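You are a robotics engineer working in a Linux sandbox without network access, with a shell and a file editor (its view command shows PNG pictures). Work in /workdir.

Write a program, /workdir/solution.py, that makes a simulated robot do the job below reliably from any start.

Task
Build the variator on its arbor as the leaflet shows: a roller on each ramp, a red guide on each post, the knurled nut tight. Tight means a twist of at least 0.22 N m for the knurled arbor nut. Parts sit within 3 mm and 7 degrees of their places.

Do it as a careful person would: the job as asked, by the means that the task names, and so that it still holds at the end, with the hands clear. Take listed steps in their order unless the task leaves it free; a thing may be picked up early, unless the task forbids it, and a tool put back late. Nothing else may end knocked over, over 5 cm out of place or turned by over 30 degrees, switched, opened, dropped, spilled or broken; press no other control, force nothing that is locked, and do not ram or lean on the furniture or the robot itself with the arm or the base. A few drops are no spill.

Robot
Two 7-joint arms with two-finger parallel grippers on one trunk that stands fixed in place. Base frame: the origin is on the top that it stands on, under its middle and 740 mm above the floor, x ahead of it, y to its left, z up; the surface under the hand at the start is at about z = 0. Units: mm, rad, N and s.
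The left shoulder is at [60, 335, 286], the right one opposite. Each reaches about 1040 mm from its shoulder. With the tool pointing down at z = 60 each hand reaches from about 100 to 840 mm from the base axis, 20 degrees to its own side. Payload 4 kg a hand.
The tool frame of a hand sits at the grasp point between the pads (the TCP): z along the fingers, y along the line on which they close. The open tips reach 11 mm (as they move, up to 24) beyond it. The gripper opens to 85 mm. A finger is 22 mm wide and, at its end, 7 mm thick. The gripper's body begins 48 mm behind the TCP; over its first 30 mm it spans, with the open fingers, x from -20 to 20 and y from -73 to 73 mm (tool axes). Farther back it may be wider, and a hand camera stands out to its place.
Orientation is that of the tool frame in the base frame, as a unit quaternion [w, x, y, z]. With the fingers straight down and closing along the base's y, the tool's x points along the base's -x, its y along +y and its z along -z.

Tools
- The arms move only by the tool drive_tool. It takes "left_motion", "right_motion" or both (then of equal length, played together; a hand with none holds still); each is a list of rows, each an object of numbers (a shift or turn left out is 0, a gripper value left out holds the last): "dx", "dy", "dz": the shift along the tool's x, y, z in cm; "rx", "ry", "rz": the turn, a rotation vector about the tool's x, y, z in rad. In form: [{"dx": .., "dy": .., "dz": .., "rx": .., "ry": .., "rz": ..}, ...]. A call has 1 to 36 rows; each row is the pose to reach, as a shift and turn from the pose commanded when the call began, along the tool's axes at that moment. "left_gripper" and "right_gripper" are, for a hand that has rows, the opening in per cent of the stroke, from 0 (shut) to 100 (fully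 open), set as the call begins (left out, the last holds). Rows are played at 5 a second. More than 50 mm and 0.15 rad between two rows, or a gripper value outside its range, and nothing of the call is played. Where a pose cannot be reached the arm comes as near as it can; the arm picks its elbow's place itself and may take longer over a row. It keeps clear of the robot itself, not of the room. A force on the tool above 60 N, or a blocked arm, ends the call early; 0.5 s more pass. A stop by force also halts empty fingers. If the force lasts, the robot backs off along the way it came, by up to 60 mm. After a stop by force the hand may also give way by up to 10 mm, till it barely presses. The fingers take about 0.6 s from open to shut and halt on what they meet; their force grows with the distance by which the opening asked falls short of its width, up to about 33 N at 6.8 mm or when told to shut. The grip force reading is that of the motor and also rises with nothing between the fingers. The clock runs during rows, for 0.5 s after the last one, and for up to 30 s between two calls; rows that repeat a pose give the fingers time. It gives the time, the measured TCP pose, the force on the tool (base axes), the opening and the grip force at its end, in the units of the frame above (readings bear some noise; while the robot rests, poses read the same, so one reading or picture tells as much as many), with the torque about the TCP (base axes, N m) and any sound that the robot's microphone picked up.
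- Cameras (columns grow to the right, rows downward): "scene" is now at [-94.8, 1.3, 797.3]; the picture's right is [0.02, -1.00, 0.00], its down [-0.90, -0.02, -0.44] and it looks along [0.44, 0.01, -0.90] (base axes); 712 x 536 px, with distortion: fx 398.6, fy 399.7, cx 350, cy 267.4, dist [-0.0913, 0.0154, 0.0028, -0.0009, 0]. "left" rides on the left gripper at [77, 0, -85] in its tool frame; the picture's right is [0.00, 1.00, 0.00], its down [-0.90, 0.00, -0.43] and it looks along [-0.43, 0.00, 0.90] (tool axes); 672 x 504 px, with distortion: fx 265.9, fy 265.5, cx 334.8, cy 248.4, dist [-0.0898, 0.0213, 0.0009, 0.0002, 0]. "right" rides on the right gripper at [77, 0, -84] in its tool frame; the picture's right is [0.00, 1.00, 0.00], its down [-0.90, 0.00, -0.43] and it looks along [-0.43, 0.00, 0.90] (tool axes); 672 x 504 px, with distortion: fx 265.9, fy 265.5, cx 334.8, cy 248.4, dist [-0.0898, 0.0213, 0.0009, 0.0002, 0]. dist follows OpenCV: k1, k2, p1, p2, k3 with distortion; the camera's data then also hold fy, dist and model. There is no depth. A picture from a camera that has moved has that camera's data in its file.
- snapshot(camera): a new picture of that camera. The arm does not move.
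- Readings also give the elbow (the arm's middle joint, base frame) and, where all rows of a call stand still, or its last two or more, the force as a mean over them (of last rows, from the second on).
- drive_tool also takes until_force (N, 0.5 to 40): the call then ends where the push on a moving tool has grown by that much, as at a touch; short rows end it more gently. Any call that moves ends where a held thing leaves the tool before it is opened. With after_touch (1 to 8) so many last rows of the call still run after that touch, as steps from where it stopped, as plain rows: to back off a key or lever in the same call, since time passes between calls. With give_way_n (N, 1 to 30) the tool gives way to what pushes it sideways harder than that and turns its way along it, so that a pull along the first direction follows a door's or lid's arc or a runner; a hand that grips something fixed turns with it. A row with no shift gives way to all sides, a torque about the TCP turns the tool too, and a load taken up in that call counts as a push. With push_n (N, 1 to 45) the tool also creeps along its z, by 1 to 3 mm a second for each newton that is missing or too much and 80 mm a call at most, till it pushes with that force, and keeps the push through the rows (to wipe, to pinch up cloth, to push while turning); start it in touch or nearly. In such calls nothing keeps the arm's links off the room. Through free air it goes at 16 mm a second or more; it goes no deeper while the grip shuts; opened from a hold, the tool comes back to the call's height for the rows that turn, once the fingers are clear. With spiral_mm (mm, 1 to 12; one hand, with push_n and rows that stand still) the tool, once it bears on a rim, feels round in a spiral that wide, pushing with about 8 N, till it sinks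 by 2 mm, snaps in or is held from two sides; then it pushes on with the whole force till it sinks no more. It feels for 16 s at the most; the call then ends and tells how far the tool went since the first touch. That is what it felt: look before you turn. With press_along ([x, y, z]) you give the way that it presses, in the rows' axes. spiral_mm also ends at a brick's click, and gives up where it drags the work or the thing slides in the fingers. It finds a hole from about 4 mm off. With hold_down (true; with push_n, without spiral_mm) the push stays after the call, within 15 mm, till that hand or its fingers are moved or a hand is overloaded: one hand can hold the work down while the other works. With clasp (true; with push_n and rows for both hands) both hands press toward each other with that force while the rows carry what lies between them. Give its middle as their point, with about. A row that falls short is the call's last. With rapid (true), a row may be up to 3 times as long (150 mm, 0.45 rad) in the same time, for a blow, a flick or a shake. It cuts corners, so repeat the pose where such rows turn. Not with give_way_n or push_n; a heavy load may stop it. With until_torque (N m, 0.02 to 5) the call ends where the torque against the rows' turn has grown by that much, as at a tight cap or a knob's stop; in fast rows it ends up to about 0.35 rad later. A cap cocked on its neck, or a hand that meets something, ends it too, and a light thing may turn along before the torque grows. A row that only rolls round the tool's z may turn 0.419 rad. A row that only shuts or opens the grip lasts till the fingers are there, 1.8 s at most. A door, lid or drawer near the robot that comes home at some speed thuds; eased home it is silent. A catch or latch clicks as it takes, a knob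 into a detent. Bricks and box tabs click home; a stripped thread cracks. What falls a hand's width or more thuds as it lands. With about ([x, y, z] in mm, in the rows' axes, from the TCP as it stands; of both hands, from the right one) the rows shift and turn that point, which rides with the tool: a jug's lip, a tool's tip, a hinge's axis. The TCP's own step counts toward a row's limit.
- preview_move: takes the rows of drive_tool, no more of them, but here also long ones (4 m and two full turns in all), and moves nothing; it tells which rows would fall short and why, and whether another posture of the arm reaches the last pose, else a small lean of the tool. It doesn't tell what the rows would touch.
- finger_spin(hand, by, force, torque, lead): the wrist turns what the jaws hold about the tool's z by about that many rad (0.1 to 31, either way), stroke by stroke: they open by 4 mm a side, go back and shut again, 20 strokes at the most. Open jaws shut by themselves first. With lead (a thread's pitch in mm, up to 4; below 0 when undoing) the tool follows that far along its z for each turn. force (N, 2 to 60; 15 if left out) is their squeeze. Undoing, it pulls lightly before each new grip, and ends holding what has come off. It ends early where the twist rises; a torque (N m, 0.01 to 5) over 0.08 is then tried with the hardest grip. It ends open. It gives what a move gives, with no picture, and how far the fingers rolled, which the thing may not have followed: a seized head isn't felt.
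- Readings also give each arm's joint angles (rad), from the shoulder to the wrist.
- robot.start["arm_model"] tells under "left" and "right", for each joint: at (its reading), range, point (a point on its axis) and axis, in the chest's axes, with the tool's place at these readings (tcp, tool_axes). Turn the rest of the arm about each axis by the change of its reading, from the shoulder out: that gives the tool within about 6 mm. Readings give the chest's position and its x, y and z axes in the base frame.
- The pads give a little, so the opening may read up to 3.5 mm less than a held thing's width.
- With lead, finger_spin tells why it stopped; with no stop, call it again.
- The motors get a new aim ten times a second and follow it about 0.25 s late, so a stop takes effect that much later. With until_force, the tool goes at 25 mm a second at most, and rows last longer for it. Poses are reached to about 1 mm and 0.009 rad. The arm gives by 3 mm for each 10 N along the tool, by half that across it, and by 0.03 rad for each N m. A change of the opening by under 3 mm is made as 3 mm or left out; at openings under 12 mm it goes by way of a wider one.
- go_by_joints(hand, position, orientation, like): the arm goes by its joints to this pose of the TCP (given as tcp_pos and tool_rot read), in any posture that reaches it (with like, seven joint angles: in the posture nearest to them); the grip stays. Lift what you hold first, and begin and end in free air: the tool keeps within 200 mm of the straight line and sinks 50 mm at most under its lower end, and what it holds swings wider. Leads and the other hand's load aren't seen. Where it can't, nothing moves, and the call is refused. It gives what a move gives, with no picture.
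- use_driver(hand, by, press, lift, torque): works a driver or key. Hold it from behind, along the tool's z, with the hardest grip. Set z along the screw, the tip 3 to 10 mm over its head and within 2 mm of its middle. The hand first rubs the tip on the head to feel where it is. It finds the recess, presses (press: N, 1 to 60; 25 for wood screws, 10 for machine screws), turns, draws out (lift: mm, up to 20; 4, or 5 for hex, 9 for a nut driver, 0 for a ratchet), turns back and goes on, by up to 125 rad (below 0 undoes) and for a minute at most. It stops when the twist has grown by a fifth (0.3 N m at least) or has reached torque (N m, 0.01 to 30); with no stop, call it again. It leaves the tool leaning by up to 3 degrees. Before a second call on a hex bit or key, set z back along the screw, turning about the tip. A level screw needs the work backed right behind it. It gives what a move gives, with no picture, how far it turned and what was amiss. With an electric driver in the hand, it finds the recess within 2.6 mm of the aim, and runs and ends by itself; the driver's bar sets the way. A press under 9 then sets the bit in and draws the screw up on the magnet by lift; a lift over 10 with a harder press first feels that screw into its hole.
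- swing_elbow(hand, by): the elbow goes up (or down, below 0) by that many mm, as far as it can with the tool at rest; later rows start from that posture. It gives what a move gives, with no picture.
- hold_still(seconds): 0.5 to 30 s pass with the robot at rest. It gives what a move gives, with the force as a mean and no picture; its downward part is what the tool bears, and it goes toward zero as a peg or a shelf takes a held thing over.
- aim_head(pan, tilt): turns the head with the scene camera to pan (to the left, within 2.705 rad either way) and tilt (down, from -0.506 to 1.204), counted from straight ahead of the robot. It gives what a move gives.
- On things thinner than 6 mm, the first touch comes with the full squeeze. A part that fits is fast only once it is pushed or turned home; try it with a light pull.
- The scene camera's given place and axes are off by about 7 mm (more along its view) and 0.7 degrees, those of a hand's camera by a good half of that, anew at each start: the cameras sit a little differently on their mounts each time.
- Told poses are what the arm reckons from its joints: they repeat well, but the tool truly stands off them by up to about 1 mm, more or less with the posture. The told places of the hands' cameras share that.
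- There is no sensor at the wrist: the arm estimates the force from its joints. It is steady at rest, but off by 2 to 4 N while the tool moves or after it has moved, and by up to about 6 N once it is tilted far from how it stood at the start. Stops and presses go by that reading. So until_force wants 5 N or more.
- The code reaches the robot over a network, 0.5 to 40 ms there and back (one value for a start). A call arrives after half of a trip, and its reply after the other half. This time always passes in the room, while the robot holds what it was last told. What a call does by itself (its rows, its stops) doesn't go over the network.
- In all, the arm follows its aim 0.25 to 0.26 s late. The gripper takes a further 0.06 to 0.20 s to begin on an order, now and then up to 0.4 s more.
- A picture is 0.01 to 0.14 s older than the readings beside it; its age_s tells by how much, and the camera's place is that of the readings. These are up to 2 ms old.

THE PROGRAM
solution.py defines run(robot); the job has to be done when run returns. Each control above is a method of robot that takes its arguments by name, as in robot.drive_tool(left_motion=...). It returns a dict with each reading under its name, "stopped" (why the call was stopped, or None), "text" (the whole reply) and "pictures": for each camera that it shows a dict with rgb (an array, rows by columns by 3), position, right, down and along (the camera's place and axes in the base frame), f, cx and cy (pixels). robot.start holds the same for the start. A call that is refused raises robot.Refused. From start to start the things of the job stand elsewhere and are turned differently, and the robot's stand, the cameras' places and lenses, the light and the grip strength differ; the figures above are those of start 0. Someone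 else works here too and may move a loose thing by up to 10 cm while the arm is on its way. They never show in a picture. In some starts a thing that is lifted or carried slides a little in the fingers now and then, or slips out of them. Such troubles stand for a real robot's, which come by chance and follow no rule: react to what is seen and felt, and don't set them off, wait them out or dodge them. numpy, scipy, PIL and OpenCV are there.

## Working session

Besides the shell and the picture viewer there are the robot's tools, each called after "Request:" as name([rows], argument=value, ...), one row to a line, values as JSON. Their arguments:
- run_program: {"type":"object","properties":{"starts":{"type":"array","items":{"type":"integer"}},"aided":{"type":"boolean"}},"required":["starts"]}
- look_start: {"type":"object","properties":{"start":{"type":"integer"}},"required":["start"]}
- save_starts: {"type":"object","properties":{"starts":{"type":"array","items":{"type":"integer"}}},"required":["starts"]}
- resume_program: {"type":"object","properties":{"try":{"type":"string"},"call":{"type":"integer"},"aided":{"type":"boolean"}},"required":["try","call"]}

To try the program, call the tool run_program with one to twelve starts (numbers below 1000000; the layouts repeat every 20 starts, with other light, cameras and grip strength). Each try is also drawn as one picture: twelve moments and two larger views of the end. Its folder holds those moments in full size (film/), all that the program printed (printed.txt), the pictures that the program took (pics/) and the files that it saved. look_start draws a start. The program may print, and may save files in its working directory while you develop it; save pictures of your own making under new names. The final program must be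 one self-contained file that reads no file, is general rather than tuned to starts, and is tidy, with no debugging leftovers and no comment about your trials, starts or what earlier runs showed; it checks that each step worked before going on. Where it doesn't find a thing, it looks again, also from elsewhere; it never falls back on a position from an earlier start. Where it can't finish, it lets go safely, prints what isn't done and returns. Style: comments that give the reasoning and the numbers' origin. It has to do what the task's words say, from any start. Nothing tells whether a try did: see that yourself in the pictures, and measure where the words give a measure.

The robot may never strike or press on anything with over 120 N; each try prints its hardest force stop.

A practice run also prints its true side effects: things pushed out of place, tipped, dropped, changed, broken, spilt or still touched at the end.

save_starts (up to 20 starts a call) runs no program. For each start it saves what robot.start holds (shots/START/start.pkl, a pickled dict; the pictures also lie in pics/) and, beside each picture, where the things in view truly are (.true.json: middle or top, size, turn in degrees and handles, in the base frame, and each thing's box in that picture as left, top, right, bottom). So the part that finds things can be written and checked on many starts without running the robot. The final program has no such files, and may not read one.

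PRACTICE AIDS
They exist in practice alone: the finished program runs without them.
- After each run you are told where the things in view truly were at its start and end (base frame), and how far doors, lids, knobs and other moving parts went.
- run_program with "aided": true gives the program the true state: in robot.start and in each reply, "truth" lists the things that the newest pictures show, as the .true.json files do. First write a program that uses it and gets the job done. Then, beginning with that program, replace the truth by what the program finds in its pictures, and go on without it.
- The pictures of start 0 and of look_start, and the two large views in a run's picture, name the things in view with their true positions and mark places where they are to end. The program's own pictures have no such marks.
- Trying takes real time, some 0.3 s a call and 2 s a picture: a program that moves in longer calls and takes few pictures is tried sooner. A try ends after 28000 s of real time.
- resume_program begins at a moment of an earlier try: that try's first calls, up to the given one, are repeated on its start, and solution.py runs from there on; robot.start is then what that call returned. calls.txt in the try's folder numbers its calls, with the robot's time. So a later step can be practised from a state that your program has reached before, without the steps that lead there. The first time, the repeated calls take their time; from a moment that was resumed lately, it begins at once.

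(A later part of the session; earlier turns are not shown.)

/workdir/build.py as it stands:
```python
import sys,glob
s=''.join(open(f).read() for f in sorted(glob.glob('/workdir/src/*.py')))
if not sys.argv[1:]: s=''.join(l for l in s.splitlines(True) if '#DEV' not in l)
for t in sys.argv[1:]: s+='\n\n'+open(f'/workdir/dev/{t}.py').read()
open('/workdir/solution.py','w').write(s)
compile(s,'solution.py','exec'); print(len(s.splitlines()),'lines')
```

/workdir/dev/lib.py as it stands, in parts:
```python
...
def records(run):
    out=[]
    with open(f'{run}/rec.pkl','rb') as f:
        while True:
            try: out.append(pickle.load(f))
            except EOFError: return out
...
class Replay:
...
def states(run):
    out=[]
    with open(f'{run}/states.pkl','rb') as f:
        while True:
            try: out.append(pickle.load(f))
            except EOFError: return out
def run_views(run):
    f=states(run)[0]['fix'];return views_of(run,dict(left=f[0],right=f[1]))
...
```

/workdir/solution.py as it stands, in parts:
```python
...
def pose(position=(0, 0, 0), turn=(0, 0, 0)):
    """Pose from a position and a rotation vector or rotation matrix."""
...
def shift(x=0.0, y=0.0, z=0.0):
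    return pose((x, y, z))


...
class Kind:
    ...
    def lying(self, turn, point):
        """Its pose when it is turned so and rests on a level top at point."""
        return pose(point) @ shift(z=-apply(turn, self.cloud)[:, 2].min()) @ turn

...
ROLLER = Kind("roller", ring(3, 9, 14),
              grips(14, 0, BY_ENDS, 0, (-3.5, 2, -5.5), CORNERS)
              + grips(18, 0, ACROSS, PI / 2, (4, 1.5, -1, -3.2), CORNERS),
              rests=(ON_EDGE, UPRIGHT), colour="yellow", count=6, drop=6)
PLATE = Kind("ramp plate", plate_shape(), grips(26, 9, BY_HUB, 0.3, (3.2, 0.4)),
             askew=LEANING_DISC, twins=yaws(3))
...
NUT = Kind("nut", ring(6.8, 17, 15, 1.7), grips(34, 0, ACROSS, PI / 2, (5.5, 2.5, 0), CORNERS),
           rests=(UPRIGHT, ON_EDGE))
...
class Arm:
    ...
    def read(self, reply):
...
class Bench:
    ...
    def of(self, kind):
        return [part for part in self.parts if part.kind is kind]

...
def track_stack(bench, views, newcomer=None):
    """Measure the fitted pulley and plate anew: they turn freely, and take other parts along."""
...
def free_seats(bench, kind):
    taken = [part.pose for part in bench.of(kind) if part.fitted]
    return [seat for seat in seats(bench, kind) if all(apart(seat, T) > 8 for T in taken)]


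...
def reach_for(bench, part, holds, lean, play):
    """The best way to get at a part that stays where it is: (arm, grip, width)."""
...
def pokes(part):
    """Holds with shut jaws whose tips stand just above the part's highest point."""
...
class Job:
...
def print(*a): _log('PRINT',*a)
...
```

```bash
cd /workdir && cat dev/rec.py dev/p_job.py dev/x_torque.py dev/lib.py dev/ed.py resume.py; cat /tmp/l.sh; cat /tmp/t7.py; cat /tmp/smoke.py
```

```text
# ---- development only: records every call for replay
import pickle as _pk, time as _tm, traceback as _tb
np.set_printoptions(precision=2,suppress=True,linewidth=200)
class _Rec:
    def __init__(s,robot):
        s._r=robot; s.start=robot.start; s.Refused=robot.Refused; s.f=open('rec.pkl','wb'); s.n=0; s.last=robot.start; s.truth={}
        s._put('start',{},robot.start)
    def _put(s,name,kw,r):
        r=dict(r)
        if r.get('pictures'):
            r['pictures']={c:{**p,'rgb':cv2.imencode('.png',np.ascontiguousarray(p['rgb']),[cv2.IMWRITE_PNG_COMPRESSION,1])[1]} for c,p in r['pictures'].items()}
        _pk.dump((name,kw,r),s.f); s.f.flush()
    def __getattr__(s,name):
        def call(**kw):
            try: r=getattr(s._r,name)(**kw)
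            except s.Refused as e:
                s._put(name,kw,{'refused':str(e)}); s.n+=1; _log('REFUSED',name,str(e)[:200]); raise
            s._put(name,kw,r); s.n+=1
            if 'time_s' in r: s.last=r
            if r.get('truth'): s.truth['all']=r['truth']
            if r.get('stopped'): _log('   stop:',name,str(r['stopped'])[:160])
            return r
        return call
_lf=None; _R=None; _print=print
def _log(*a):
    global _lf
    if _lf is None: _lf=open('log.txt','w')
    _print(f'[{_R.n if _R else 0} {_R.last["time_s"] if _R else 0:.0f}s]',*a,file=_lf,flush=True)
_run=run; _RESUME=None
def print(*a): _log('PRINT',*a)
def _near(kind,T):
    L=_R.truth.get('all') or []
    key={'roller':'weight'}.get(kind.name,kind.name.split()[-1]); c=apply(T,kind.middle)
    L=[x for x in L if key==x['name'].split()[-1]]
    if not L: return None,c
    return min(L,key=lambda x:np.linalg.norm(c-x['centre'])),c
def _truth(kind,T,axes=np.eye(3)):
    x,c=_near(kind,T)
    return f"true-est {(np.array(x['centre'])-c)@axes} tilt {x['tilt']} yaw {x['yaw']}" if x else ''
def _held(arm):
    T=arm.tcp@inverse(arm.grip);t=_truth(arm.load.kind,T,arm.tcp[:3,:3])
    if t: _log('     held',t,'est tilt %.0f'%np.degrees(slant(T[:3,2])))
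def _found(part):
    _log('FOUND',part.kind.name,part.pose[:3,3],'tilt %.0f yaw %.1f'%(np.degrees(slant(part.pose[:3,2])),np.degrees(heading(part.pose[:3,0]))),'m %.2f'%getattr(part,'match',0),_truth(part.kind,part.pose))
def _checkpoint(job):
    b=job.bench
    st=dict(n=_R.n,arbor=b.arbor,board=b.board,leaflet=b.leaflet,fix=[a.fix for a in b.arms],active=b.active and b.active.name,
            parts=[(p.pose,p.fitted,p.staged) for p in b.parts],spots=job.spots,start={k:_R.start[k] for k in('arm_model','chest position')})
    with open('states.pkl','ab') as f: _pk.dump(st,f)
    _log('CHECKPOINT',sum(p.fitted for p in b.parts),'missing',[p.kind.name for p in b.parts if p.pose is None],'cpu %.0f'%_tm.process_time())
def _restore(job):
    if not _RESUME: return False
    st,b=_RESUME,job.bench
    b.arbor,b.board,b.leaflet,job.spots=st['arbor'],st['board'],st['leaflet'],st['spots']
    for a,f in zip(b.arms,st['fix']):
        a.fix=f
        if a.name==st['active']: b.active=a
    for p,(T,f,n) in zip(b.parts,st['parts']): p.pose,p.fitted,p.staged=T,f,n
    return True
def run(robot):
    global _R
    if _RESUME: robot.start={**_RESUME['start'],**robot.hold_still(seconds=0.5)}
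    robot=_R=_Rec(robot); t=_tm.time()
    try: _run(robot)
    except Exception:
        _log(_tb.format_exc()); _print(_tb.format_exc()[-200:])
    _print('calls',_R.n,'real %.0f s cpu %.0f s'%(_tm.time()-t,_tm.process_time()))
def _after(job): pass
def _stop(job): return False
def _after(job):
    b=job.bench;nut=b.of(NUT)[0];R=job.robot
    if not nut.fitted: return
    arm,*hold=reach_for(b,nut,NUT.holds,.2,7);job.grasp(nut,arm,*hold)
    def yaw(): arm.look();return [(x['centre'][2],x['yaw']) for x in R.truth['all'] if x['name'].split()[-1] in('nut','plate')]
    _log('TORQUE 0',yaw())
    for t in(.22,.33,.5,.7,1.):
        r=arm.read(R.finger_spin(hand=arm.name,by=3,lead=1.25,torque=t))
        _log('TORQUE',t,r['fingers rolled'],r['strokes'],r['stopped'],r.get('sound'),yaw())
    arm.move(shift(z=30)@arm.aim,pace=.2)
import sys,glob,pickle,json; sys.path.insert(0,'/workdir/dev')
import cam
exec(compile(''.join(open(f).read() for f in sorted(glob.glob('/workdir/src/*.py'))),'src','exec'))
_log=lambda *a:print(*a)
np.set_printoptions(precision=2,suppress=True,linewidth=200)
def records(run):
    out=[]
    with open(f'{run}/rec.pkl','rb') as f:
        while True:
            try: out.append(pickle.load(f))
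            except EOFError: return out
def unpack(p): return {**p,'rgb':cv2.imdecode(p['rgb'],cv2.IMREAD_COLOR)}
def asdict(v): return dict(position=v.eye,right=v.pose[:3,0],down=v.pose[:3,1],along=v.pose[:3,2],f=v.focal[0],fy=v.focal[1],cx=v.middle[0],cy=v.middle[1],dist=v.lens,rgb=v.rgb)
def overlay(things,v,c,half,n=360,others=()):
    q=cam.aim(asdict(v),c,half,n);im=q['rgb']
    for shape,T in things:
        pts=visible_edges(shape,T,v,others)[0]
        if len(pts):
            for u in cam.proj(q,pts): cv2.circle(im,tuple(int(round(a*16)) for a in u),12,(0,255,0),-1,cv2.LINE_AA,4)
    return im
def full(things,v):
    im=v.rgb.copy()
    for shape,T in things:
        for u in visible_edges(shape,T,v)[1]: im[int(round(u[1])),int(round(u[0]))]=(0,255,0)
    return im
def truth0(s): return json.load(open(f'/workdir/shots/{s%20}/pics/000_scene.true.json'))['things']
class End(BaseException): pass
class Replay:
    class Refused(Exception): pass
    def __init__(s,run,stop=None):
        s.R=records(run); s.n=0; s.stop=stop; s.start=s._get(0)
    def _get(s,i):
        r=dict(s.R[i][2])
        if r.get('pictures'): r['pictures']={c:unpack(p) for c,p in r['pictures'].items()}
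        return r
    def __getattr__(s,name):
        def call(**kw):
            if name=='preview_move' and (s.n+1>=len(s.R) or s.R[s.n+1][0]!=name): return {}
            s.n+=1
            while s.n<len(s.R) and s.R[s.n][0]=='preview_move' and name!='preview_move': s.n+=1
            if s.n>=len(s.R) or s.n==s.stop: raise End()
            if s.R[s.n][0]!=name: print('DIVERGED at',s.n,name,s.R[s.n][0]); raise End()
            if 'refused' in s.R[s.n][2]: raise s.Refused(s.R[s.n][2]['refused'])
            return s._get(s.n)
        return call
def views_of(run,fixes=None):
    """{call number: View}"""
    R=records(run);out={};last=R[0][2]
    if fixes is None:
        st=pickle.load(open(f'{run}/state.pkl','rb'));fixes={h:st[h][0] for h in('left','right') if h in st}
    for n,(name,kw,r) in enumerate(R):
        if 'time_s' in r and 'left_tcp_pos' in r: last=r
        if name=='snapshot':
            c=kw['camera'];hand=[]
            if c!='scene':
                w,*q=last[c+'_tool_rot'];hand=[(fingers(int(round(last[c+'_width']))),pose(last[c+'_tcp_pos'],Rotation.from_quat([*q,w]).as_matrix()))]
            out[n]=View(unpack(r['pictures'][c]),fixes.get(c,np.eye(4)),hand);out[n].cam=c
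    return out
def survey_of(run):
    """bench, survey views, calibration views, truth"""
    V=views_of(run);st=pickle.load(open(run+'/state.pkl','rb'));rp=Replay(run)
    b=Bench(rp);A=st['right'][1]
    b.arbor=b.board=A;b.leaflet=A@st['leaflet']@shift(z=4)
    sv=[v for h in('left','right') for n,v in V.items() if st[h][3]<n<=st[h][4]]
    cv=[v for h in('left','right') for n,v in V.items() if st[h][2]<n<=st[h][3]]
    return b,sv,cv,truth0(int(run.split('start')[1]))
def states(run):
    out=[]
    with open(f'{run}/states.pkl','rb') as f:
        while True:
            try: out.append(pickle.load(f))
            except EOFError: return out
def run_views(run):
    f=states(run)[0]['fix'];return views_of(run,dict(left=f[0],right=f[1]))
def crop(v,half=30,n=400,z=25,things=()):
    return overlay(things,v,apply(v.hand[0][1],(0,0,z)),half,n)
def sub(p,*pairs):
    p='/workdir/src/'+p;s=open(p).read()
    for a,b in pairs:
        assert a in s,a
        s=s.replace(a,b)
    open(p,'w').write(s)
def between(p,a,b,new):
    p='/workdir/src/'+p;s=open(p).read()
    i=s.index(a);j=s.index(b,i) if b else len(s)
    open(p,'w').write(s[:i]+new+s[j:])
# python resume.py RUN K [python statements on st]: builds solution.py to resume at the checkpoint with K parts fitted
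import sys,pickle,os,base64,numpy as np
run,k=sys.argv[1],int(sys.argv[2]);S=[]
with open(f'runs/{run}/states.pkl','rb') as f:
    while True:
        try: S.append(pickle.load(f))
        except EOFError: break
st=[s for s in S if sum(p[1] for p in s['parts'])==k][0]
st.setdefault('start',{q:pickle.load(open(f'runs/{run}/rec.pkl','rb'))[2][q] for q in('arm_model','chest position')})
for c in sys.argv[3:]: exec(c)
os.system('python build.py rec p_job')
open('solution.py','a').write('\nimport base64\n_RESUME=_pk.loads(base64.b64decode(%r))\n'%base64.b64encode(pickle.dumps(st)))
print('checkpoint at call',st['n'])
#!/bin/bash
# l.sh RUN FROMCHECKPOINT NLINES : compact log
awk -v k="CHECKPOINT $2 " 'index($0,k){f=1} f' runs/$1/log.txt | grep -v -E "held true|  stack|hover|pause|  pulley \[|  ramp plate \[|     re |^  +(File|~|try|job|\^|raise|self|arm|path|bench|return|_after|b\.)" | sed 's/  */ /g; s/stopped in row//; s/; the commanded.*//; s/the force on the tool changed by as much as was asked/touch/' | cut -c1-${4:-170} | head -${3:-60}
exec(open('/workdir/dev/lib.py').read())
run='runs/015_start1';st=states(run)[0]
J=Job(Replay(run));b=J.bench
b.arbor=b.board=pose((360,90,0));b.leaflet=st['leaflet']
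def stack(n):
    for p in b.parts: p.pose=None;p.fitted=False
    for p in b.parts[:n]:
        p.pose=free_seats(b,p.kind)[0]@shift(-1.3*(p.kind is ROLLER));p.fitted=True
stack(8)
seat=free_seats(b,ROLLER)[0];part=b.parts[8]
names={id(p.kind.shape):p.kind.name for p in b.parts};names[id(ARBOR)]='arbor'
for grip,w,c in ROLLER.holds[:3]:
    T=min(seat@ROLLER.twins,key=lambda T:(T@grip)[2,2]+0.01*(T@grip)[:3,0]@seat[:3,0])
    for rise in (3.75,4.5,5.25,6):
        tool=shift(z=rise)@T@grip
        print(apply(inverse(seat),tool[:3,3]),rise,[(names.get(id(s),'?'),round(float(b.room(apply(tool,hand_points(16)),[(s,S)],5)),2)) for s,S in b.solids(part) if b.room(apply(tool,hand_points(16)),[(s,S)],5)<5])
for n in (3,4,5,6,7,8,9,10,11,12,13,14):
    stack(n);p=b.parts[n];p.pose=p.kind.lying(p.kind.rests[0],(260,-95,12+8*(p.kind in(PLATE,WASHER))))
    pl=Plan(b,p,[])
    print(p.kind.name,pl.arm.name,'%.1f'%pl.cost,pl.span,pl.seating,pl.rise,'catch %.1f'%pl.catch,'lean %.2f %.2f'%(slant(-(p.pose@pl.grip)[:3,2]),slant(-(pl.goal@pl.grip)[:3,2])),(inverse(pl.grip))[:3,3])
# smoke test of solution.py on a kinematic dummy
import runpy,pickle,os,numpy as np,sys
from scipy.spatial.transform import Rotation as Ro
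os.makedirs('/tmp/sm',exist_ok=True);os.chdir('/tmp/sm')
class D:
    class Refused(Exception): pass
    def __init__(s): s.start=pickle.load(open('/workdir/shots/0/start.pkl','rb'));s.r={k:v for k,v in s.start.items() if k!='pictures'};s.r['stopped']=None
    def preview_move(s,**k): return {'text':'ok'}
    def drive_tool(s,**k):
        for h in('left','right'):
            if h+'_motion' in k:
                m=k[h+'_motion'][-1];w,*q=s.r[h+'_tool_rot'];R=Ro.from_quat([*q,w])
                s.r[h+'_tcp_pos']=np.array(s.r[h+'_tcp_pos'])+R.apply([10*m['dx'],10*m['dy'],10*m['dz']])
                q=(R*Ro.from_rotvec([m['rx'],m['ry'],m['rz']])).as_quat();s.r[h+'_tool_rot']=[q[3],*q[:3]]
        return dict(s.r)
runpy.run_path('/workdir/solution.py')['run'](D())
```

```bash
cd /workdir && time python /tmp/t7.py 2>&1 | tail -40
```

```text
[ 0.   32.43  0.  ] 3.75 [('pulley', -2.18), ('roller', -0.46), ('roller', -0.46)]
[ 0.   33.18  0.  ] 4.5 [('pulley', -2.18), ('roller', 0.19), ('roller', 0.19)]
[ 0.   33.93  0.  ] 5.25 [('pulley', -2.18), ('roller', 0.85), ('roller', 0.85)]
[ 0.   34.68  0.  ] 6 [('pulley', -2.18), ('roller', 1.53), ('roller', 1.53)]
[ 4.   32.43  0.  ] 3.75 [('pulley', -2.3), ('roller', 2.39), ('roller', 2.39)]
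[ 4.   33.18  0.  ] 4.5 [('pulley', -2.3), ('roller', 2.39), ('roller', 2.39)]
[ 4.   33.93  0.  ] 5.25 [('pulley', -2.3), ('roller', 2.39), ('roller', 2.39)]
[ 4.   34.68  0.  ] 6 [('pulley', -2.3), ('roller', 2.53), ('roller', 2.53)]
[-4.   32.43 -0.  ] 3.75 [('drive boss', 2.01), ('pulley', -0.42), ('roller', -0.37), ('roller', -0.37)]
[-4.   33.18 -0.  ] 4.5 [('drive boss', 2.01), ('pulley', 0.33), ('roller', 0.27), ('roller', 0.27)]
[-4.   33.93 -0.  ] 5.25 [('drive boss', 2.01), ('pulley', 1.02), ('roller', 0.93), ('roller', 0.93)]
[-4.   34.68 -0.  ] 6 [('drive boss', 2.01), ('pulley', 1.02), ('roller', 1.6), ('roller', 1.6)]
roller left 3.1 14 True 5.25 catch 2.6 lean 0.00 0.00 [ 4.   -0.   28.68]
roller left 3.1 14 True 5.25 catch 2.6 lean 0.00 0.00 [ 4.   -0.   28.68]
roller left 3.1 14 True 5.25 catch 2.6 lean 0.00 0.00 [ 4.   -0.   28.68]
roller left 3.1 14 True 5.25 catch 2.6 lean 0.00 0.00 [ 4.   -0.   28.68]
roller left 3.1 14 True 5.25 catch 2.6 lean 0.00 0.00 [ 4.   -0.   28.68]
roller left 3.1 14 True 5.25 catch 2.6 lean 0.00 0.00 [ 4.   -0.   28.68]
ramp plate left 0.7 26 True 0.0 catch 24.0 lean 0.00 0.00 [-0.   -0.   30.51]
guide left 1.5 18 True 0.0 catch 13.0 lean 0.00 0.00 [ 0.   -0.   26.14]
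guide left 1.5 18 True 0.0 catch 13.0 lean 0.00 0.00 [ 0.   -0.   26.14]
guide left 1.6 18 True 0.0 catch 13.0 lean 0.00 0.00 [ 0.   -0.   26.14]
washer left 1.3 30 True 0.25 catch 11.8 lean 0.00 0.00 [ 0.   -0.   18.41]
nut left 0.7 34 True 0.0 catch 9.0 lean 0.00 0.00 [ 0.   -0.   18.54]
real	0m1.999s
user	0m2.273s
sys	0m0.140s
```

```bash
cd /workdir && cat > /tmp/names.py <<'E'
# crude undefined-name / unused-name scan
import ast,builtins,sys,symtable
src=open(sys.argv[1] if len(sys.argv)>1 else '/workdir/solution.py').read()
top=symtable.symtable(src,'s','exec')
defined={s.get_name() for s in top.get_symbols() if s.is_assigned() or s.is_imported() or s.is_namespace()}
used=set()
def walk(t):
    for s in t.get_symbols():
        if s.is_referenced() and (s.is_global() or t is top):
            used.add(s.get_name())
            if s.get_name() not in defined and not hasattr(builtins,s.get_name()): print('undefined',s.get_name(),'in',t.get_name())
        if t is not top and t.get_type()=='function' and s.is_local() and not s.is_referenced() and not s.get_name().startswith(('_','.')):
            free=any(s.get_name() in [x.get_name() for x in c.get_symbols() if x.is_free()] for c in t.get_children())
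            if not free: print('unused local',s.get_name(),'in',t.get_name())
    for c in t.get_children(): walk(c)
walk(top)
print('unused globals',defined-used)
tree=ast.parse(src)
attrs_set={n.attr for n in ast.walk(tree) if isinstance(n,ast.Attribute) and isinstance(n.ctx,ast.Store)}
attrs_get={n.attr for n in ast.walk(tree) if isinstance(n,ast.Attribute) and isinstance(n.ctx,ast.Load)}
meths={f.name for c in ast.walk(tree) if isinstance(c,ast.ClassDef) for f in c.body if isinstance(f,ast.FunctionDef)}
print('attrs set never read',attrs_set-attrs_get); print('methods never used',meths-attrs_get)
print('attrs read never set',sorted(attrs_get-attrs_set-meths-set(dir(__import__("numpy")))-set(dir(__import__("numpy").ndarray))-set(dir(__import__("cv2")))))
print('long lines',sum(len(l)>120 for l in src.splitlines()))
E
python /tmp/names.py
cat > /tmp/t8.py <<'E'
exec(open('/workdir/dev/lib.py').read())
_truth=lambda *a:''
import time
run='runs/015_start1';st=states(run)[0]
J=Job(Replay(run));b=J.bench
b.arbor=b.board=pose((360,90,0));b.leaflet=st['leaflet']
def stack(n):
    for p in b.parts: p.pose=None;p.fitted=False
    for p in b.parts[:n]:
        p.pose=free_seats(b,p.kind)[0]@shift(-1.3*(p.kind is ROLLER));p.fitted=True
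stack(15)
for part,holds,lean in((b.of(NUT)[0],NUT.holds,.2),(b.of(PLATE)[0],PLATE.holds,.3)):
    if part.kind is PLATE: stack(13)
    t=time.time();arm,g,w=reach_for(b,part,holds,lean,7);print(part.kind.name,arm.name,(part.pose@g)[:3,3],w,time.time()-t)
# pokes
for n,where in((4,(12,38,77)),(11,(20,25,100)),(0,(-64,0,14)),(13,(30,0,96))):
    stack(n);p=b.parts[n]
    p.pose=p.kind.lying(p.kind.rests[-1],(0,0,0));p.pose=shift(*(b.arbor[:3,3]+where))@p.pose
    try:
        t=time.time();arm,g,w=reach_for(b,p,pokes(p),.6,0);print('poke',p.kind.name,arm.name,(p.pose@g)[:3,3],w,time.time()-t)
    except Miss as m: print(m)
# empty views
V=run_views(run);v=list(V.values())[0]
stack(13);track_stack(b,[v])
E
python /tmp/t8.py
```

```text
unused local r in gap
unused local z in gap
unused local period in yaws
unused local width in grips
unused local height in grips
unused local about in turns
unused local middle in search
unused local pace in follow
unused local robot in __init__
unused local kind in of
unused local but in solids
unused local self in room
unused local least in blobs
unused local middles in blobs
unused local x in find_arbor
unused local y in find_arbor
unused local newcomer in track_stack
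unused local points in track_stack
unused local total in __init__
unused local around in sightings
unused local scale in close_ups
unused local around in close_ups
unused local solids in close_ups
unused local midway in seats
unused local taken in free_seats
unused local opened in clearance
unused local lean in reach_for
unused local costs in reach_for
unused local everyone in reach_for
unused local poses in reach_for
unused local top in pokes
unused local shifts in goals
unused local self in release
unused local self in check_load
unused local pads in check_load
unused local self in lower
unused local key in _near
unused local job in _after
unused local job in _stop
unused globals {'_stop'}
attrs set never read {'match'}
methods never used {'__init__', '_colour', '_clutter', '_field', '__getattr__', '_smooth'}
attrs read never set ['CELL', 'aim_head', 'as_matrix', 'as_rotvec', 'cholesky', 'drive_tool', 'extend', 'finger_spin', 'flush', 'format_exc', 'from_matrix', 'from_quat', 'get', 'hold_still', 'index', 'inv', 'items', 'join', 'pop', 'preview_move', 'process_time', 'snapshot', 'svd', 'time', 'values', 'x']
long lines 18
nut left [360.    90.   131.04] 34 0.009790897369384766
ramp plate left [360.    90.   120.51] 26 0.00855112075805664
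poke roller right [368.91 130.   117.94] 0 0.05420851707458496
poke guide left [378.67 115.   143.94] 0 0.015521764755249023
poke spacer right [281.59  90.    48.16] 0 0.1230618953704834
poke washer left [390.43  90.   125.94] 0 0.017327547073364258
  turn 17.2
  pulley [-0.2  -0.05  0.  ] 17.2 -> 17.0 deg 
  ramp plate [-0.19  0.48  0.  ] 17.2 -> 17.2 deg 
```

```bash
cd /workdir && python build.py rec p_job x_torque
```

```text
1985 lines
```

Request:
run_program(starts=[0,4,9], aided=true)

```text
start 0: the program ran to its end; ended at 1242 s after 837 calls; force stops 0; side effects: none; picture: runs/020_start0/film.png
truly, at the start (base frame, mm): brass spacer middle [265.0, 230.0, 23.0], turned -90.0 degrees; drive boss middle [188.0, 66.0, 17.0], turned 124.0 degrees; variator pulley middle [395.0, 280.0, 33.0], turned -90.0 degrees; roller weight middle [255.0, -40.0, 21.0], turned -90.0 degrees; roller weight middle [255.0, -95.0, 21.0], turned -90.0 degrees; roller weight middle [255.0, -150.0, 21.0], turned -90.0 degrees; roller weight middle [310.0, -40.0, 21.0], turned -90.0 degrees; roller weight middle [310.0, -95.0, 21.0], turned -90.0 degrees; roller weight middle [310.0, -150.0, 21.0], turned -90.0 degrees; ramp plate middle [415.0, -80.0, 26.0], turned -90.0 degrees; slide guide middle [213.0, -167.0, 21.0], turned 121.0 degrees; slide guide middle [363.0, -280.0, 6.0], turned -138.0 degrees; slide guide middle [433.0, -236.0, 21.0], turned -19.0 degrees; arbor washer middle [435.0, -185.0, 22.0], turned -90.0 degrees; knurled arbor nut middle [156.0, 203.0, 8.0], turned 162.0 degrees; variator leaflet middle [609.0, 69.0, 133.0], turned -88.0 degrees
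truly, at the end (base frame, mm): variator pulley middle [360.0, 91.0, 77.0], turned -90.0 degrees; ramp plate middle [360.0, 91.0, 96.0], turned -91.0 degrees; slide guide middle [322.0, 91.0, 93.0], turned 179.0 degrees; slide guide middle [379.0, 124.0, 93.0], turned 60.0 degrees; slide guide middle [378.0, 57.0, 93.0], turned -60.0 degrees; knurled arbor nut middle [360.0, 90.0, 112.0], turned 118.0 degrees
calls 837 real 1632 s cpu 235 s

start 4: the program ran to its end; ended at 1000 s after 926 calls; force stops 0; side effects: none; picture: runs/020_start4/film.png
truly, at the start (base frame, mm): brass spacer middle [265.0, 230.0, 23.0], turned -90.0 degrees; drive boss middle [177.0, 141.0, 12.0], turned -90.0 degrees; variator pulley middle [395.0, 280.0, 33.0], turned -90.0 degrees; roller weight middle [255.0, -40.0, 21.0], turned -90.0 degrees; roller weight middle [255.0, -95.0, 21.0], turned -90.0 degrees; roller weight middle [255.0, -150.0, 21.0], turned -90.0 degrees; roller weight middle [310.0, -40.0, 21.0], turned -90.0 degrees; roller weight middle [310.0, -95.0, 21.0], turned -90.0 degrees; roller weight middle [310.0, -150.0, 21.0], turned -90.0 degrees; ramp plate middle [415.0, -80.0, 26.0], turned -90.0 degrees; slide guide middle [176.0, -204.0, 6.0], turned -146.0 degrees; slide guide middle [338.0, -181.0, 21.0], turned 78.0 degrees; slide guide middle [397.0, -200.0, 21.0], turned -77.0 degrees; arbor washer middle [435.0, -185.0, 22.0], turned -90.0 degrees; knurled arbor nut middle [264.0, 290.0, 20.0], turned -71.0 degrees; variator arbor middle [360.0, 90.0, 63.0], turned -90.0 degrees
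truly, at the end (base frame, mm): drive boss middle [360.0, 90.0, 74.0], turned -123.0 degrees; variator pulley middle [360.0, 91.0, 78.0], turned -94.0 degrees; roller weight middle [170.0, 53.0, 9.0], turned -113.0 degrees; roller weight middle [383.0, 101.0, 77.0], turned -152.0 degrees; roller weight middle [359.0, 66.0, 77.0], turned -94.0 degrees; roller weight middle [338.0, 80.0, 77.0], turned -157.0 degrees; roller weight middle [362.0, 116.0, 77.0], turned -93.0 degrees; roller weight middle [381.0, 77.0, 77.0], turned -35.0 degrees; ramp plate middle [415.0, -80.0, 26.0], turned -90.0 degrees; slide guide middle [176.0, -204.0, 6.0], turned -146.0 degrees; slide guide middle [338.0, -181.0, 21.0], turned 78.0 degrees; slide guide middle [397.0, -200.0, 21.0], turned -77.0 degrees; arbor washer middle [435.0, -185.0, 22.0], turned -90.0 degrees; knurled arbor nut middle [264.0, 290.0, 20.0], turned -71.0 degrees
calls 926 real 1018 s cpu 175 s

start 9: the program ran to its end; ended at 1094 s after 748 calls; force stops 0; side effects: none; picture: runs/020_start9/film.png
truly, at the start (base frame, mm): brass spacer middle [215.0, 230.0, 23.0], turned -90.0 degrees; drive boss middle [128.0, 295.0, 12.0], turned -91.0 degrees; variator pulley middle [345.0, 280.0, 33.0], turned -90.0 degrees; roller weight middle [205.0, -40.0, 21.0], turned -90.0 degrees; roller weight middle [205.0, -95.0, 21.0], turned -90.0 degrees; roller weight middle [205.0, -150.0, 21.0], turned -90.0 degrees; roller weight middle [260.0, -40.0, 21.0], turned -90.0 degrees; roller weight middle [260.0, -95.0, 21.0], turned -90.0 degrees; roller weight middle [260.0, -150.0, 21.0], turned -90.0 degrees; ramp plate middle [365.0, -80.0, 26.0], turned -90.0 degrees; slide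 guide middle [175.0, -8.0, 21.0], turned -81.0 degrees; slide guide middle [288.0, -278.0, 9.0], turned 92.0 degrees; slide guide middle [337.0, -175.0, 21.0], turned -151.0 degrees; arbor washer middle [385.0, -185.0, 22.0], turned -90.0 degrees; knurled arbor nut middle [137.0, 338.0, 8.0], turned -175.0 degrees; variator leaflet middle [563.0, 144.0, 133.0], turned -90.0 degrees
truly, at the end (base frame, mm): variator pulley middle [310.0, 91.0, 77.0], turned -91.0 degrees; ramp plate middle [310.0, 91.0, 96.0], turned -91.0 degrees; slide guide middle [330.0, 124.0, 93.0], turned 59.0 degrees; slide guide middle [273.0, 91.0, 93.0], turned 179.0 degrees; slide guide middle [329.0, 57.0, 93.0], turned -62.0 degrees; knurled arbor nut middle [310.0, 90.0, 112.0], turned -162.0 degrees
calls 748 real 1488 s cpu 127 s
```

```bash
cd /workdir; for s in 0 4 9; do echo "== $s"; grep -E "PRINT|TORQUE|stop:|REFUSED|Trace|square" runs/020_start$s/log.txt | grep -v "changed by as much" | cut -c1-220; done
```

```text
== 0
[291 324s]    stop: drive_tool stopped in row 3 (right hand): the held thing left the tool; the commanded pose is now the measured one
[291 324s] PRINT the roller has slipped out of the fingers
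[301 331s] PRINT The roller is not where it was; looking round there.
[310 338s] PRINT Looking for the roller all over the bench.
[619 710s]    stop: drive_tool stopped in row 10 (right hand): the held thing left the tool; the commanded pose is now the measured one
[619 710s] PRINT the guide has slipped out of the fingers
[629 716s] PRINT The guide is not where it was; looking round there.
[662 791s] PRINT the guide has slid in the fingers
[805 1112s]    stop: finger_spin the twist at the wrist rose to the torque asked for
[823 1129s] TORQUE 0 [(96.0, -90.0), (112.0, 128.0)]
[824 1140s]    stop: finger_spin the twist at the wrist rose to the torque asked for
[825 1140s] TORQUE 0.22 0.017 2 the twist at the wrist rose to the torque asked for None [(96.0, -90.0), (112.0, 120.0)]
[826 1152s]    stop: finger_spin the twist at the wrist rose to the torque asked for
[827 1152s] TORQUE 0.33 0.017 2 the twist at the wrist rose to the torque asked for None [(96.0, -90.0), (112.0, 120.0)]
[829 1181s] TORQUE 0.5 3.002 5 None None [(96.0, -91.0), (112.0, 119.0)]
[831 1208s] TORQUE 0.7 3.002 3 None None [(96.0, -91.0), (112.0, 119.0)]
[833 1234s] TORQUE 1.0 3.002 3 None None [(96.0, -91.0), (112.0, 118.0)]
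[837 1242s] PRINT The variator is built and its nut is tight.
== 4
[183 252s]    stop: drive_tool stopped in row 1 (left hand): it sank and bears again, or is held from two sides; the commanded pose is now the measured one
[185 258s]    stop: drive_tool stopped in row 1 (left hand): it sank and bears again, or is held from two sides; the commanded pose is now the measured one
[187 265s]    stop: drive_tool stopped in row 1 (left hand): it sank and bears again, or is held from two sides; the commanded pose is now the measured one
[187 265s] PRINT the drive boss did not go into its seat
[336 408s]    stop: drive_tool stopped in row 4 (left hand): the held thing left the tool; the commanded pose is now the measured one
[336 408s] PRINT the roller has slipped out of the fingers
[346 416s] PRINT The roller is not where it was; looking round there.
[463 539s] PRINT The roller is not where it was; looking round there.
[926 1000s] PRINT Not fitted: roller, ramp plate, guide, guide, guide, washer, nut
== 9
[281 323s]    stop: drive_tool stopped in row 8 (left hand): the held thing left the tool; the commanded pose is now the measured one
[281 323s] PRINT the roller has slipped out of the fingers
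[291 330s] PRINT The roller is not where it was; looking round there.
[679 721s] PRINT no clear way for the right arm
[716 945s]    stop: finger_spin the twist at the wrist rose to the torque asked for
[734 958s] TORQUE 0 [(96.0, -90.0), (112.0, -151.0)]
[735 969s]    stop: finger_spin the twist at the wrist rose to the torque asked for
[736 969s] TORQUE 0.22 0.0 2 the twist at the wrist rose to the torque asked for None [(96.0, -90.0), (112.0, -143.0)]
[737 982s]    stop: finger_spin the twist at the wrist rose to the torque asked for
[738 982s] TORQUE 0.33 0.017 2 the twist at the wrist rose to the torque asked for None [(96.0, -90.0), (112.0, -149.0)]
[739 994s]    stop: finger_spin the twist at the wrist rose to the torque asked for
[740 994s] TORQUE 0.5 0.017 2 the twist at the wrist rose to the torque asked for None [(96.0, -90.0), (112.0, -157.0)]
[741 1042s]    stop: finger_spin the twist at the wrist rose to the torque asked for
[742 1042s] TORQUE 0.7 2.164 7 the twist at the wrist rose to the torque asked for None [(96.0, -90.0), (112.0, -161.0)]
[743 1086s]    stop: finger_spin it turns too hard, or the strokes slip, at about 0.86 N m
[744 1086s] TORQUE 1.0 2.286 5 it turns too hard, or the strokes slip, at about 0.86 N m None [(96.0, -91.0), (112.0, -162.0)]
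[748 1094s] PRINT The variator is built and its nut is tight.
```

```bash
cd /workdir && cat dev/x_nut.py; cat > /tmp/n.py <<'E'
import sys
exec(open('/workdir/dev/lib.py').read())
R=records('runs/'+sys.argv[1]);on=False;last=None
for n,(name,kw,r) in enumerate(R):
    if name=='finger_spin': on=True;h=kw['hand']
    if not on or name=='preview_move': continue
    t=[(x['centre'][2],x['yaw']) for x in r.get('truth') or [] if x['name'].split()[-1]=='nut']
    if name=='finger_spin': print(n,kw,'\n    ',{k:v for k,v in r.items() if k in('fingers rolled','strokes','stopped',h+'_moment',h+'_width',h+'_grasp_force','time_s',h+'_force')},r[h+'_joint angles'][6],r[h+'_tcp_pos'])
    elif t and t!=last: print(n,name,t);last=t
    if name=='finger_spin' and len(sys.argv)>2: print(r['text'][:1500]);sys.argv.pop()
E
python /tmp/n.py 020_start0 x; python /tmp/n.py 020_start9
```

```text
def _after(job):
    b=job.bench;arm=b.active;nut=b.of(NUT)[0];R=job.robot
    tool=arm.facing(nut.pose[:3,3]+UP*(fingertip(34)-5.5))
    b.travel(arm,shift(z=30)@tool,44);arm.move(shift(z=25)@tool,pace=.2);arm.feel(tool,UP,10,4);arm.jaws(0)
    sign=1 if int(R.start['left_tcp_pos'][0])%2 else -1
    m=[R.hold_still(seconds=.5)[arm.name+'_moment'][2]];a0=arm.tcp
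    ang=[0]
    for k in range(14):
        arm.drive([arm.aim@spin(z=sign*.012)]*2,free=False);m.append(R.last[arm.name+'_moment'][2]);ang.append(rotvec(inverse(a0)@arm.tcp)[2])
        if abs(m[-1]-m[0])>.7: break
    _log('TORQUE',sign,np.array(m),np.array(ang)*100)
    arm.jaws(44)
    if sign<0:
        for k in range(6):
            r=arm.read(R.finger_spin(hand=arm.name,by=-20,lead=-1.25))
            _log('UNDO',arm.tcp[:3,3]-tool[:3,3],arm.width,[l for l in r['text'].split('\n') if not l.startswith(('left','right','chest','head','truth'))][:6]);arm.look();_log([(x['centre'],x['tilt']) for x in R.truth['all'] if 'nut' in x['name']])
            if r['stopped']: break
        arm.jaws(44)
    arm.move(shift(z=30)@arm.aim,pace=.2)
802 {'hand': 'right', 'by': 12.5, 'lead': 1.25, 'torque': 0.33} 
     {'stopped': None, 'time_s': 980.9, 'right_force': [0.6, 0.2, -0.4], 'right_moment': [0.08, 0.21, -0.04], 'right_width': 50.4, 'right_grasp_force': 0.0, 'fingers rolled': 12.497, 'strokes': 5} -2.63 [359.6, 90.7, 136.3]
time_s: 980.9
left_tcp_pos: [231.5, 580.1, 285.9]
left_tool_rot: [-0.001, 0.884, 0.467, 0.001]
left_force: [-0.6, -0.3, 0.2]
left_mean force: [-0.55, -0.31, 0.28]
left_moment: [-0.04, -0.09, 0.01]
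left_width: 84.8
left_grasp_force: 0.0
left_joint angles: [-0.419, 0.005, 0.564, 1.929, -0.003, 1.204, 0.012]
left_elbow: [62.0, 338.1, 706.9]
right_tcp_pos: [359.6, 90.7, 136.3]
right_tool_rot: [0.007, -0.53, 0.848, -0.004]
right_force: [0.6, 0.2, -0.4]
right_mean force: [0.58, 0.02, -0.29]
right_moment: [0.08, 0.21, -0.04]
right_width: 50.4
right_grasp_force: 0.0
right_joint angles: [1.316, 0.696, 0.604, 1.538, -0.426, 1.03, -2.63]
right_elbow: [135.1, -68.0, 606.0]
chest position: [-0.0, 0.0, 285.9]
chest axes: [[1.0, 0.0, 0.0], [0.0, 1.0, 0.0], [0.0, 0.0, 1.0]]
head pan, tilt: [0.0, 1.1]
fingers rolled: 12.497
strokes: 5
803 {'hand': 'right', 'by': 12.5, 'lead': 1.25, 'torque': 0.33} 
     {'stopped': None, 'time_s': 1040.0, 'right_force': [0.2, 0.2, -0.3], 'right_moment': [0.0, 0.11, 0.1], 'right_width': 50.4, 'right_grasp_force': 0.0, 'fingers rolled': 12.497, 'strokes': 5} -2.583 [359.2, 90.5, 134.3]
804 {'hand': 'right', 'by': 12.5, 'lead': 1.25, 'torque': 0.33} 
     {'stopped': None, 'time_s': 1099.5, 'right_force': [1.3, 1.0, 0.7], 'right_moment': [0.0, 0.31, 0.02], 'right_width': 50.4, 'right_grasp_force': 0.0, 'fingers rolled': 12.497, 'strokes': 5} -2.548 [359.4, 90.7, 132.5]
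805 {'hand': 'right', 'by': 12.5, 'lead': 1.25, 'torque': 0.33} 
     {'stopped': 'the twist at the wrist rose to the torque asked for', 'time_s': 1111.7, 'right_force': [0.5, 0.2, -0.9], 'right_moment': [-0.03, 0.24, 0.0], 'right_width': 50.4, 'right_grasp_force': 0.2, 'fingers rolled': 0.192, 'strokes': 2} -2.817 [359.6, 90.8, 132.2]
806 drive_tool [(112.0, 128.0)]
824 {'hand': 'right', 'by': 3, 'lead': 1.25, 'torque': 0.22} 
     {'stopped': 'the twist at the wrist rose to the torque asked for', 'time_s': 1140.2, 'right_force': [0.9, 1.1, -0.2], 'right_moment': [-0.16, 0.3, -0.13], 'right_width': 50.4, 'right_grasp_force': 0.0, 'fingers rolled': 0.017, 'strokes': 2} -0.239 [358.8, 89.8, 130.7]
825 snapshot [(112.0, 120.0)]
826 {'hand': 'right', 'by': 3, 'lead': 1.25, 'torque': 0.33} 
     {'stopped': 'the twist at the wrist rose to the torque asked for', 'time_s': 1152.0, 'right_force': [1.8, 0.9, 0.4], 'right_moment': [0.04, 0.32, -0.08], 'right_width': 49.1, 'right_grasp_force': 0.1, 'fingers rolled': 0.017, 'strokes': 2} -0.272 [358.9, 89.8, 130.7]
828 {'hand': 'right', 'by': 3, 'lead': 1.25, 'torque': 0.5} 
     {'stopped': None, 'time_s': 1180.6, 'right_force': [0.6, 0.2, -0.5], 'right_moment': [0.04, 0.26, -0.01], 'right_width': 49.1, 'right_grasp_force': 0.1, 'fingers rolled': 3.002, 'strokes': 5} -2.915 [359.8, 90.2, 130.4]
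829 snapshot [(112.0, 119.0)]
830 {'hand': 'right', 'by': 3, 'lead': 1.25, 'torque': 0.7} 
     {'stopped': None, 'time_s': 1207.5, 'right_force': [0.8, -0.1, 0.0], 'right_moment': [-0.12, 0.11, -0.13], 'right_width': 50.1, 'right_grasp_force': 0.0, 'fingers rolled': 3.002, 'strokes': 3} -2.793 [359.4, 90.0, 130.8]
832 {'hand': 'right', 'by': 3, 'lead': 1.25, 'torque': 1.0} 
     {'stopped': None, 'time_s': 1233.5, 'right_force': [0.0, 0.4, -0.4], 'right_moment': [0.02, 0.07, -0.05], 'right_width': 51.2, 'right_grasp_force': 0.1, 'fingers rolled': 3.002, 'strokes': 3} -2.658 [359.9, 91.2, 131.7]
833 snapshot [(112.0, 118.0)]
713 {'hand': 'right', 'by': 12.5, 'lead': 1.25, 'torque': 0.33} 
     {'stopped': None, 'time_s': 803.9, 'right_force': [-2.1, 0.1, 4.0], 'right_moment': [0.02, -0.24, 0.0], 'right_width': 49.2, 'right_grasp_force': 0.1, 'fingers rolled': 12.497, 'strokes': 5} -2.667 [309.8, 89.7, 135.8]
714 {'hand': 'right', 'by': 12.5, 'lead': 1.25, 'torque': 0.33} 
     {'stopped': None, 'time_s': 863.4, 'right_force': [-0.7, -1.3, 1.6], 'right_moment': [0.23, -0.08, 0.01], 'right_width': 49.2, 'right_grasp_force': 0.1, 'fingers rolled': 12.497, 'strokes': 5} -2.646 [310.8, 89.9, 133.2]
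715 {'hand': 'right', 'by': 12.5, 'lead': 1.25, 'torque': 0.33} 
     {'stopped': None, 'time_s': 922.6, 'right_force': [-2.4, -1.0, 2.5], 'right_moment': [0.16, -0.33, -0.01], 'right_width': 50.0, 'right_grasp_force': 0.1, 'fingers rolled': 12.497, 'strokes': 5} -2.618 [310.8, 89.6, 130.7]
716 {'hand': 'right', 'by': 12.5, 'lead': 1.25, 'torque': 0.33} 
     {'stopped': 'the twist at the wrist rose to the torque asked for', 'time_s': 944.8, 'right_force': [-2.0, -0.8, 1.2], 'right_moment': [0.14, -0.13, -0.03], 'right_width': 49.2, 'right_grasp_force': 0.2, 'fingers rolled': 0.367, 'strokes': 2} -0.391 [309.8, 89.9, 130.5]
717 drive_tool [(112.0, -151.0)]
735 {'hand': 'right', 'by': 3, 'lead': 1.25, 'torque': 0.22} 
     {'stopped': 'the twist at the wrist rose to the torque asked for', 'time_s': 969.4, 'right_force': [-1.2, 0.1, 1.0], 'right_moment': [0.06, -0.19, -0.05], 'right_width': 50.8, 'right_grasp_force': 0.0, 'fingers rolled': 0.0, 'strokes': 2} -0.15 [310.1, 89.5, 131.6]
736 snapshot [(112.0, -143.0)]
737 {'hand': 'right', 'by': 3, 'lead': 1.25, 'torque': 0.33} 
     {'stopped': 'the twist at the wrist rose to the torque asked for', 'time_s': 981.6, 'right_force': [-2.5, -0.6, 1.8], 'right_moment': [0.05, -0.55, -0.02], 'right_width': 50.0, 'right_grasp_force': 0.0, 'fingers rolled': 0.017, 'strokes': 2} -0.332 [310.4, 90.0, 131.6]
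738 snapshot [(112.0, -149.0)]
739 {'hand': 'right', 'by': 3, 'lead': 1.25, 'torque': 0.5} 
     {'stopped': 'the twist at the wrist rose to the torque asked for', 'time_s': 993.5, 'right_force': [0.0, -1.4, 2.0], 'right_moment': [0.24, -0.08, -0.09], 'right_width': 49.2, 'right_grasp_force': 0.0, 'fingers rolled': 0.017, 'strokes': 2} -0.44 [310.4, 90.1, 131.5]
740 snapshot [(112.0, -157.0)]
741 {'hand': 'right', 'by': 3, 'lead': 1.25, 'torque': 0.7} 
     {'stopped': 'the twist at the wrist rose to the torque asked for', 'time_s': 1041.8, 'right_force': [-1.5, -1.5, 1.8], 'right_moment': [0.25, -0.22, 0.02], 'right_width': 50.0, 'right_grasp_force': 0.0, 'fingers rolled': 2.164, 'strokes': 7} -2.66 [309.6, 89.6, 131.5]
742 snapshot [(112.0, -161.0)]
743 {'hand': 'right', 'by': 3, 'lead': 1.25, 'torque': 1.0} 
     {'stopped': 'it turns too hard, or the strokes slip, at about 0.86 N m', 'time_s': 1085.6, 'right_force': [-2.0, -0.7, 1.9], 'right_moment': [0.17, -0.28, 0.02], 'right_width': 50.8, 'right_grasp_force': 0.1, 'fingers rolled': 2.286, 'strokes': 5} -2.299 [310.2, 89.7, 132.3]
744 snapshot [(112.0, -162.0)]
```

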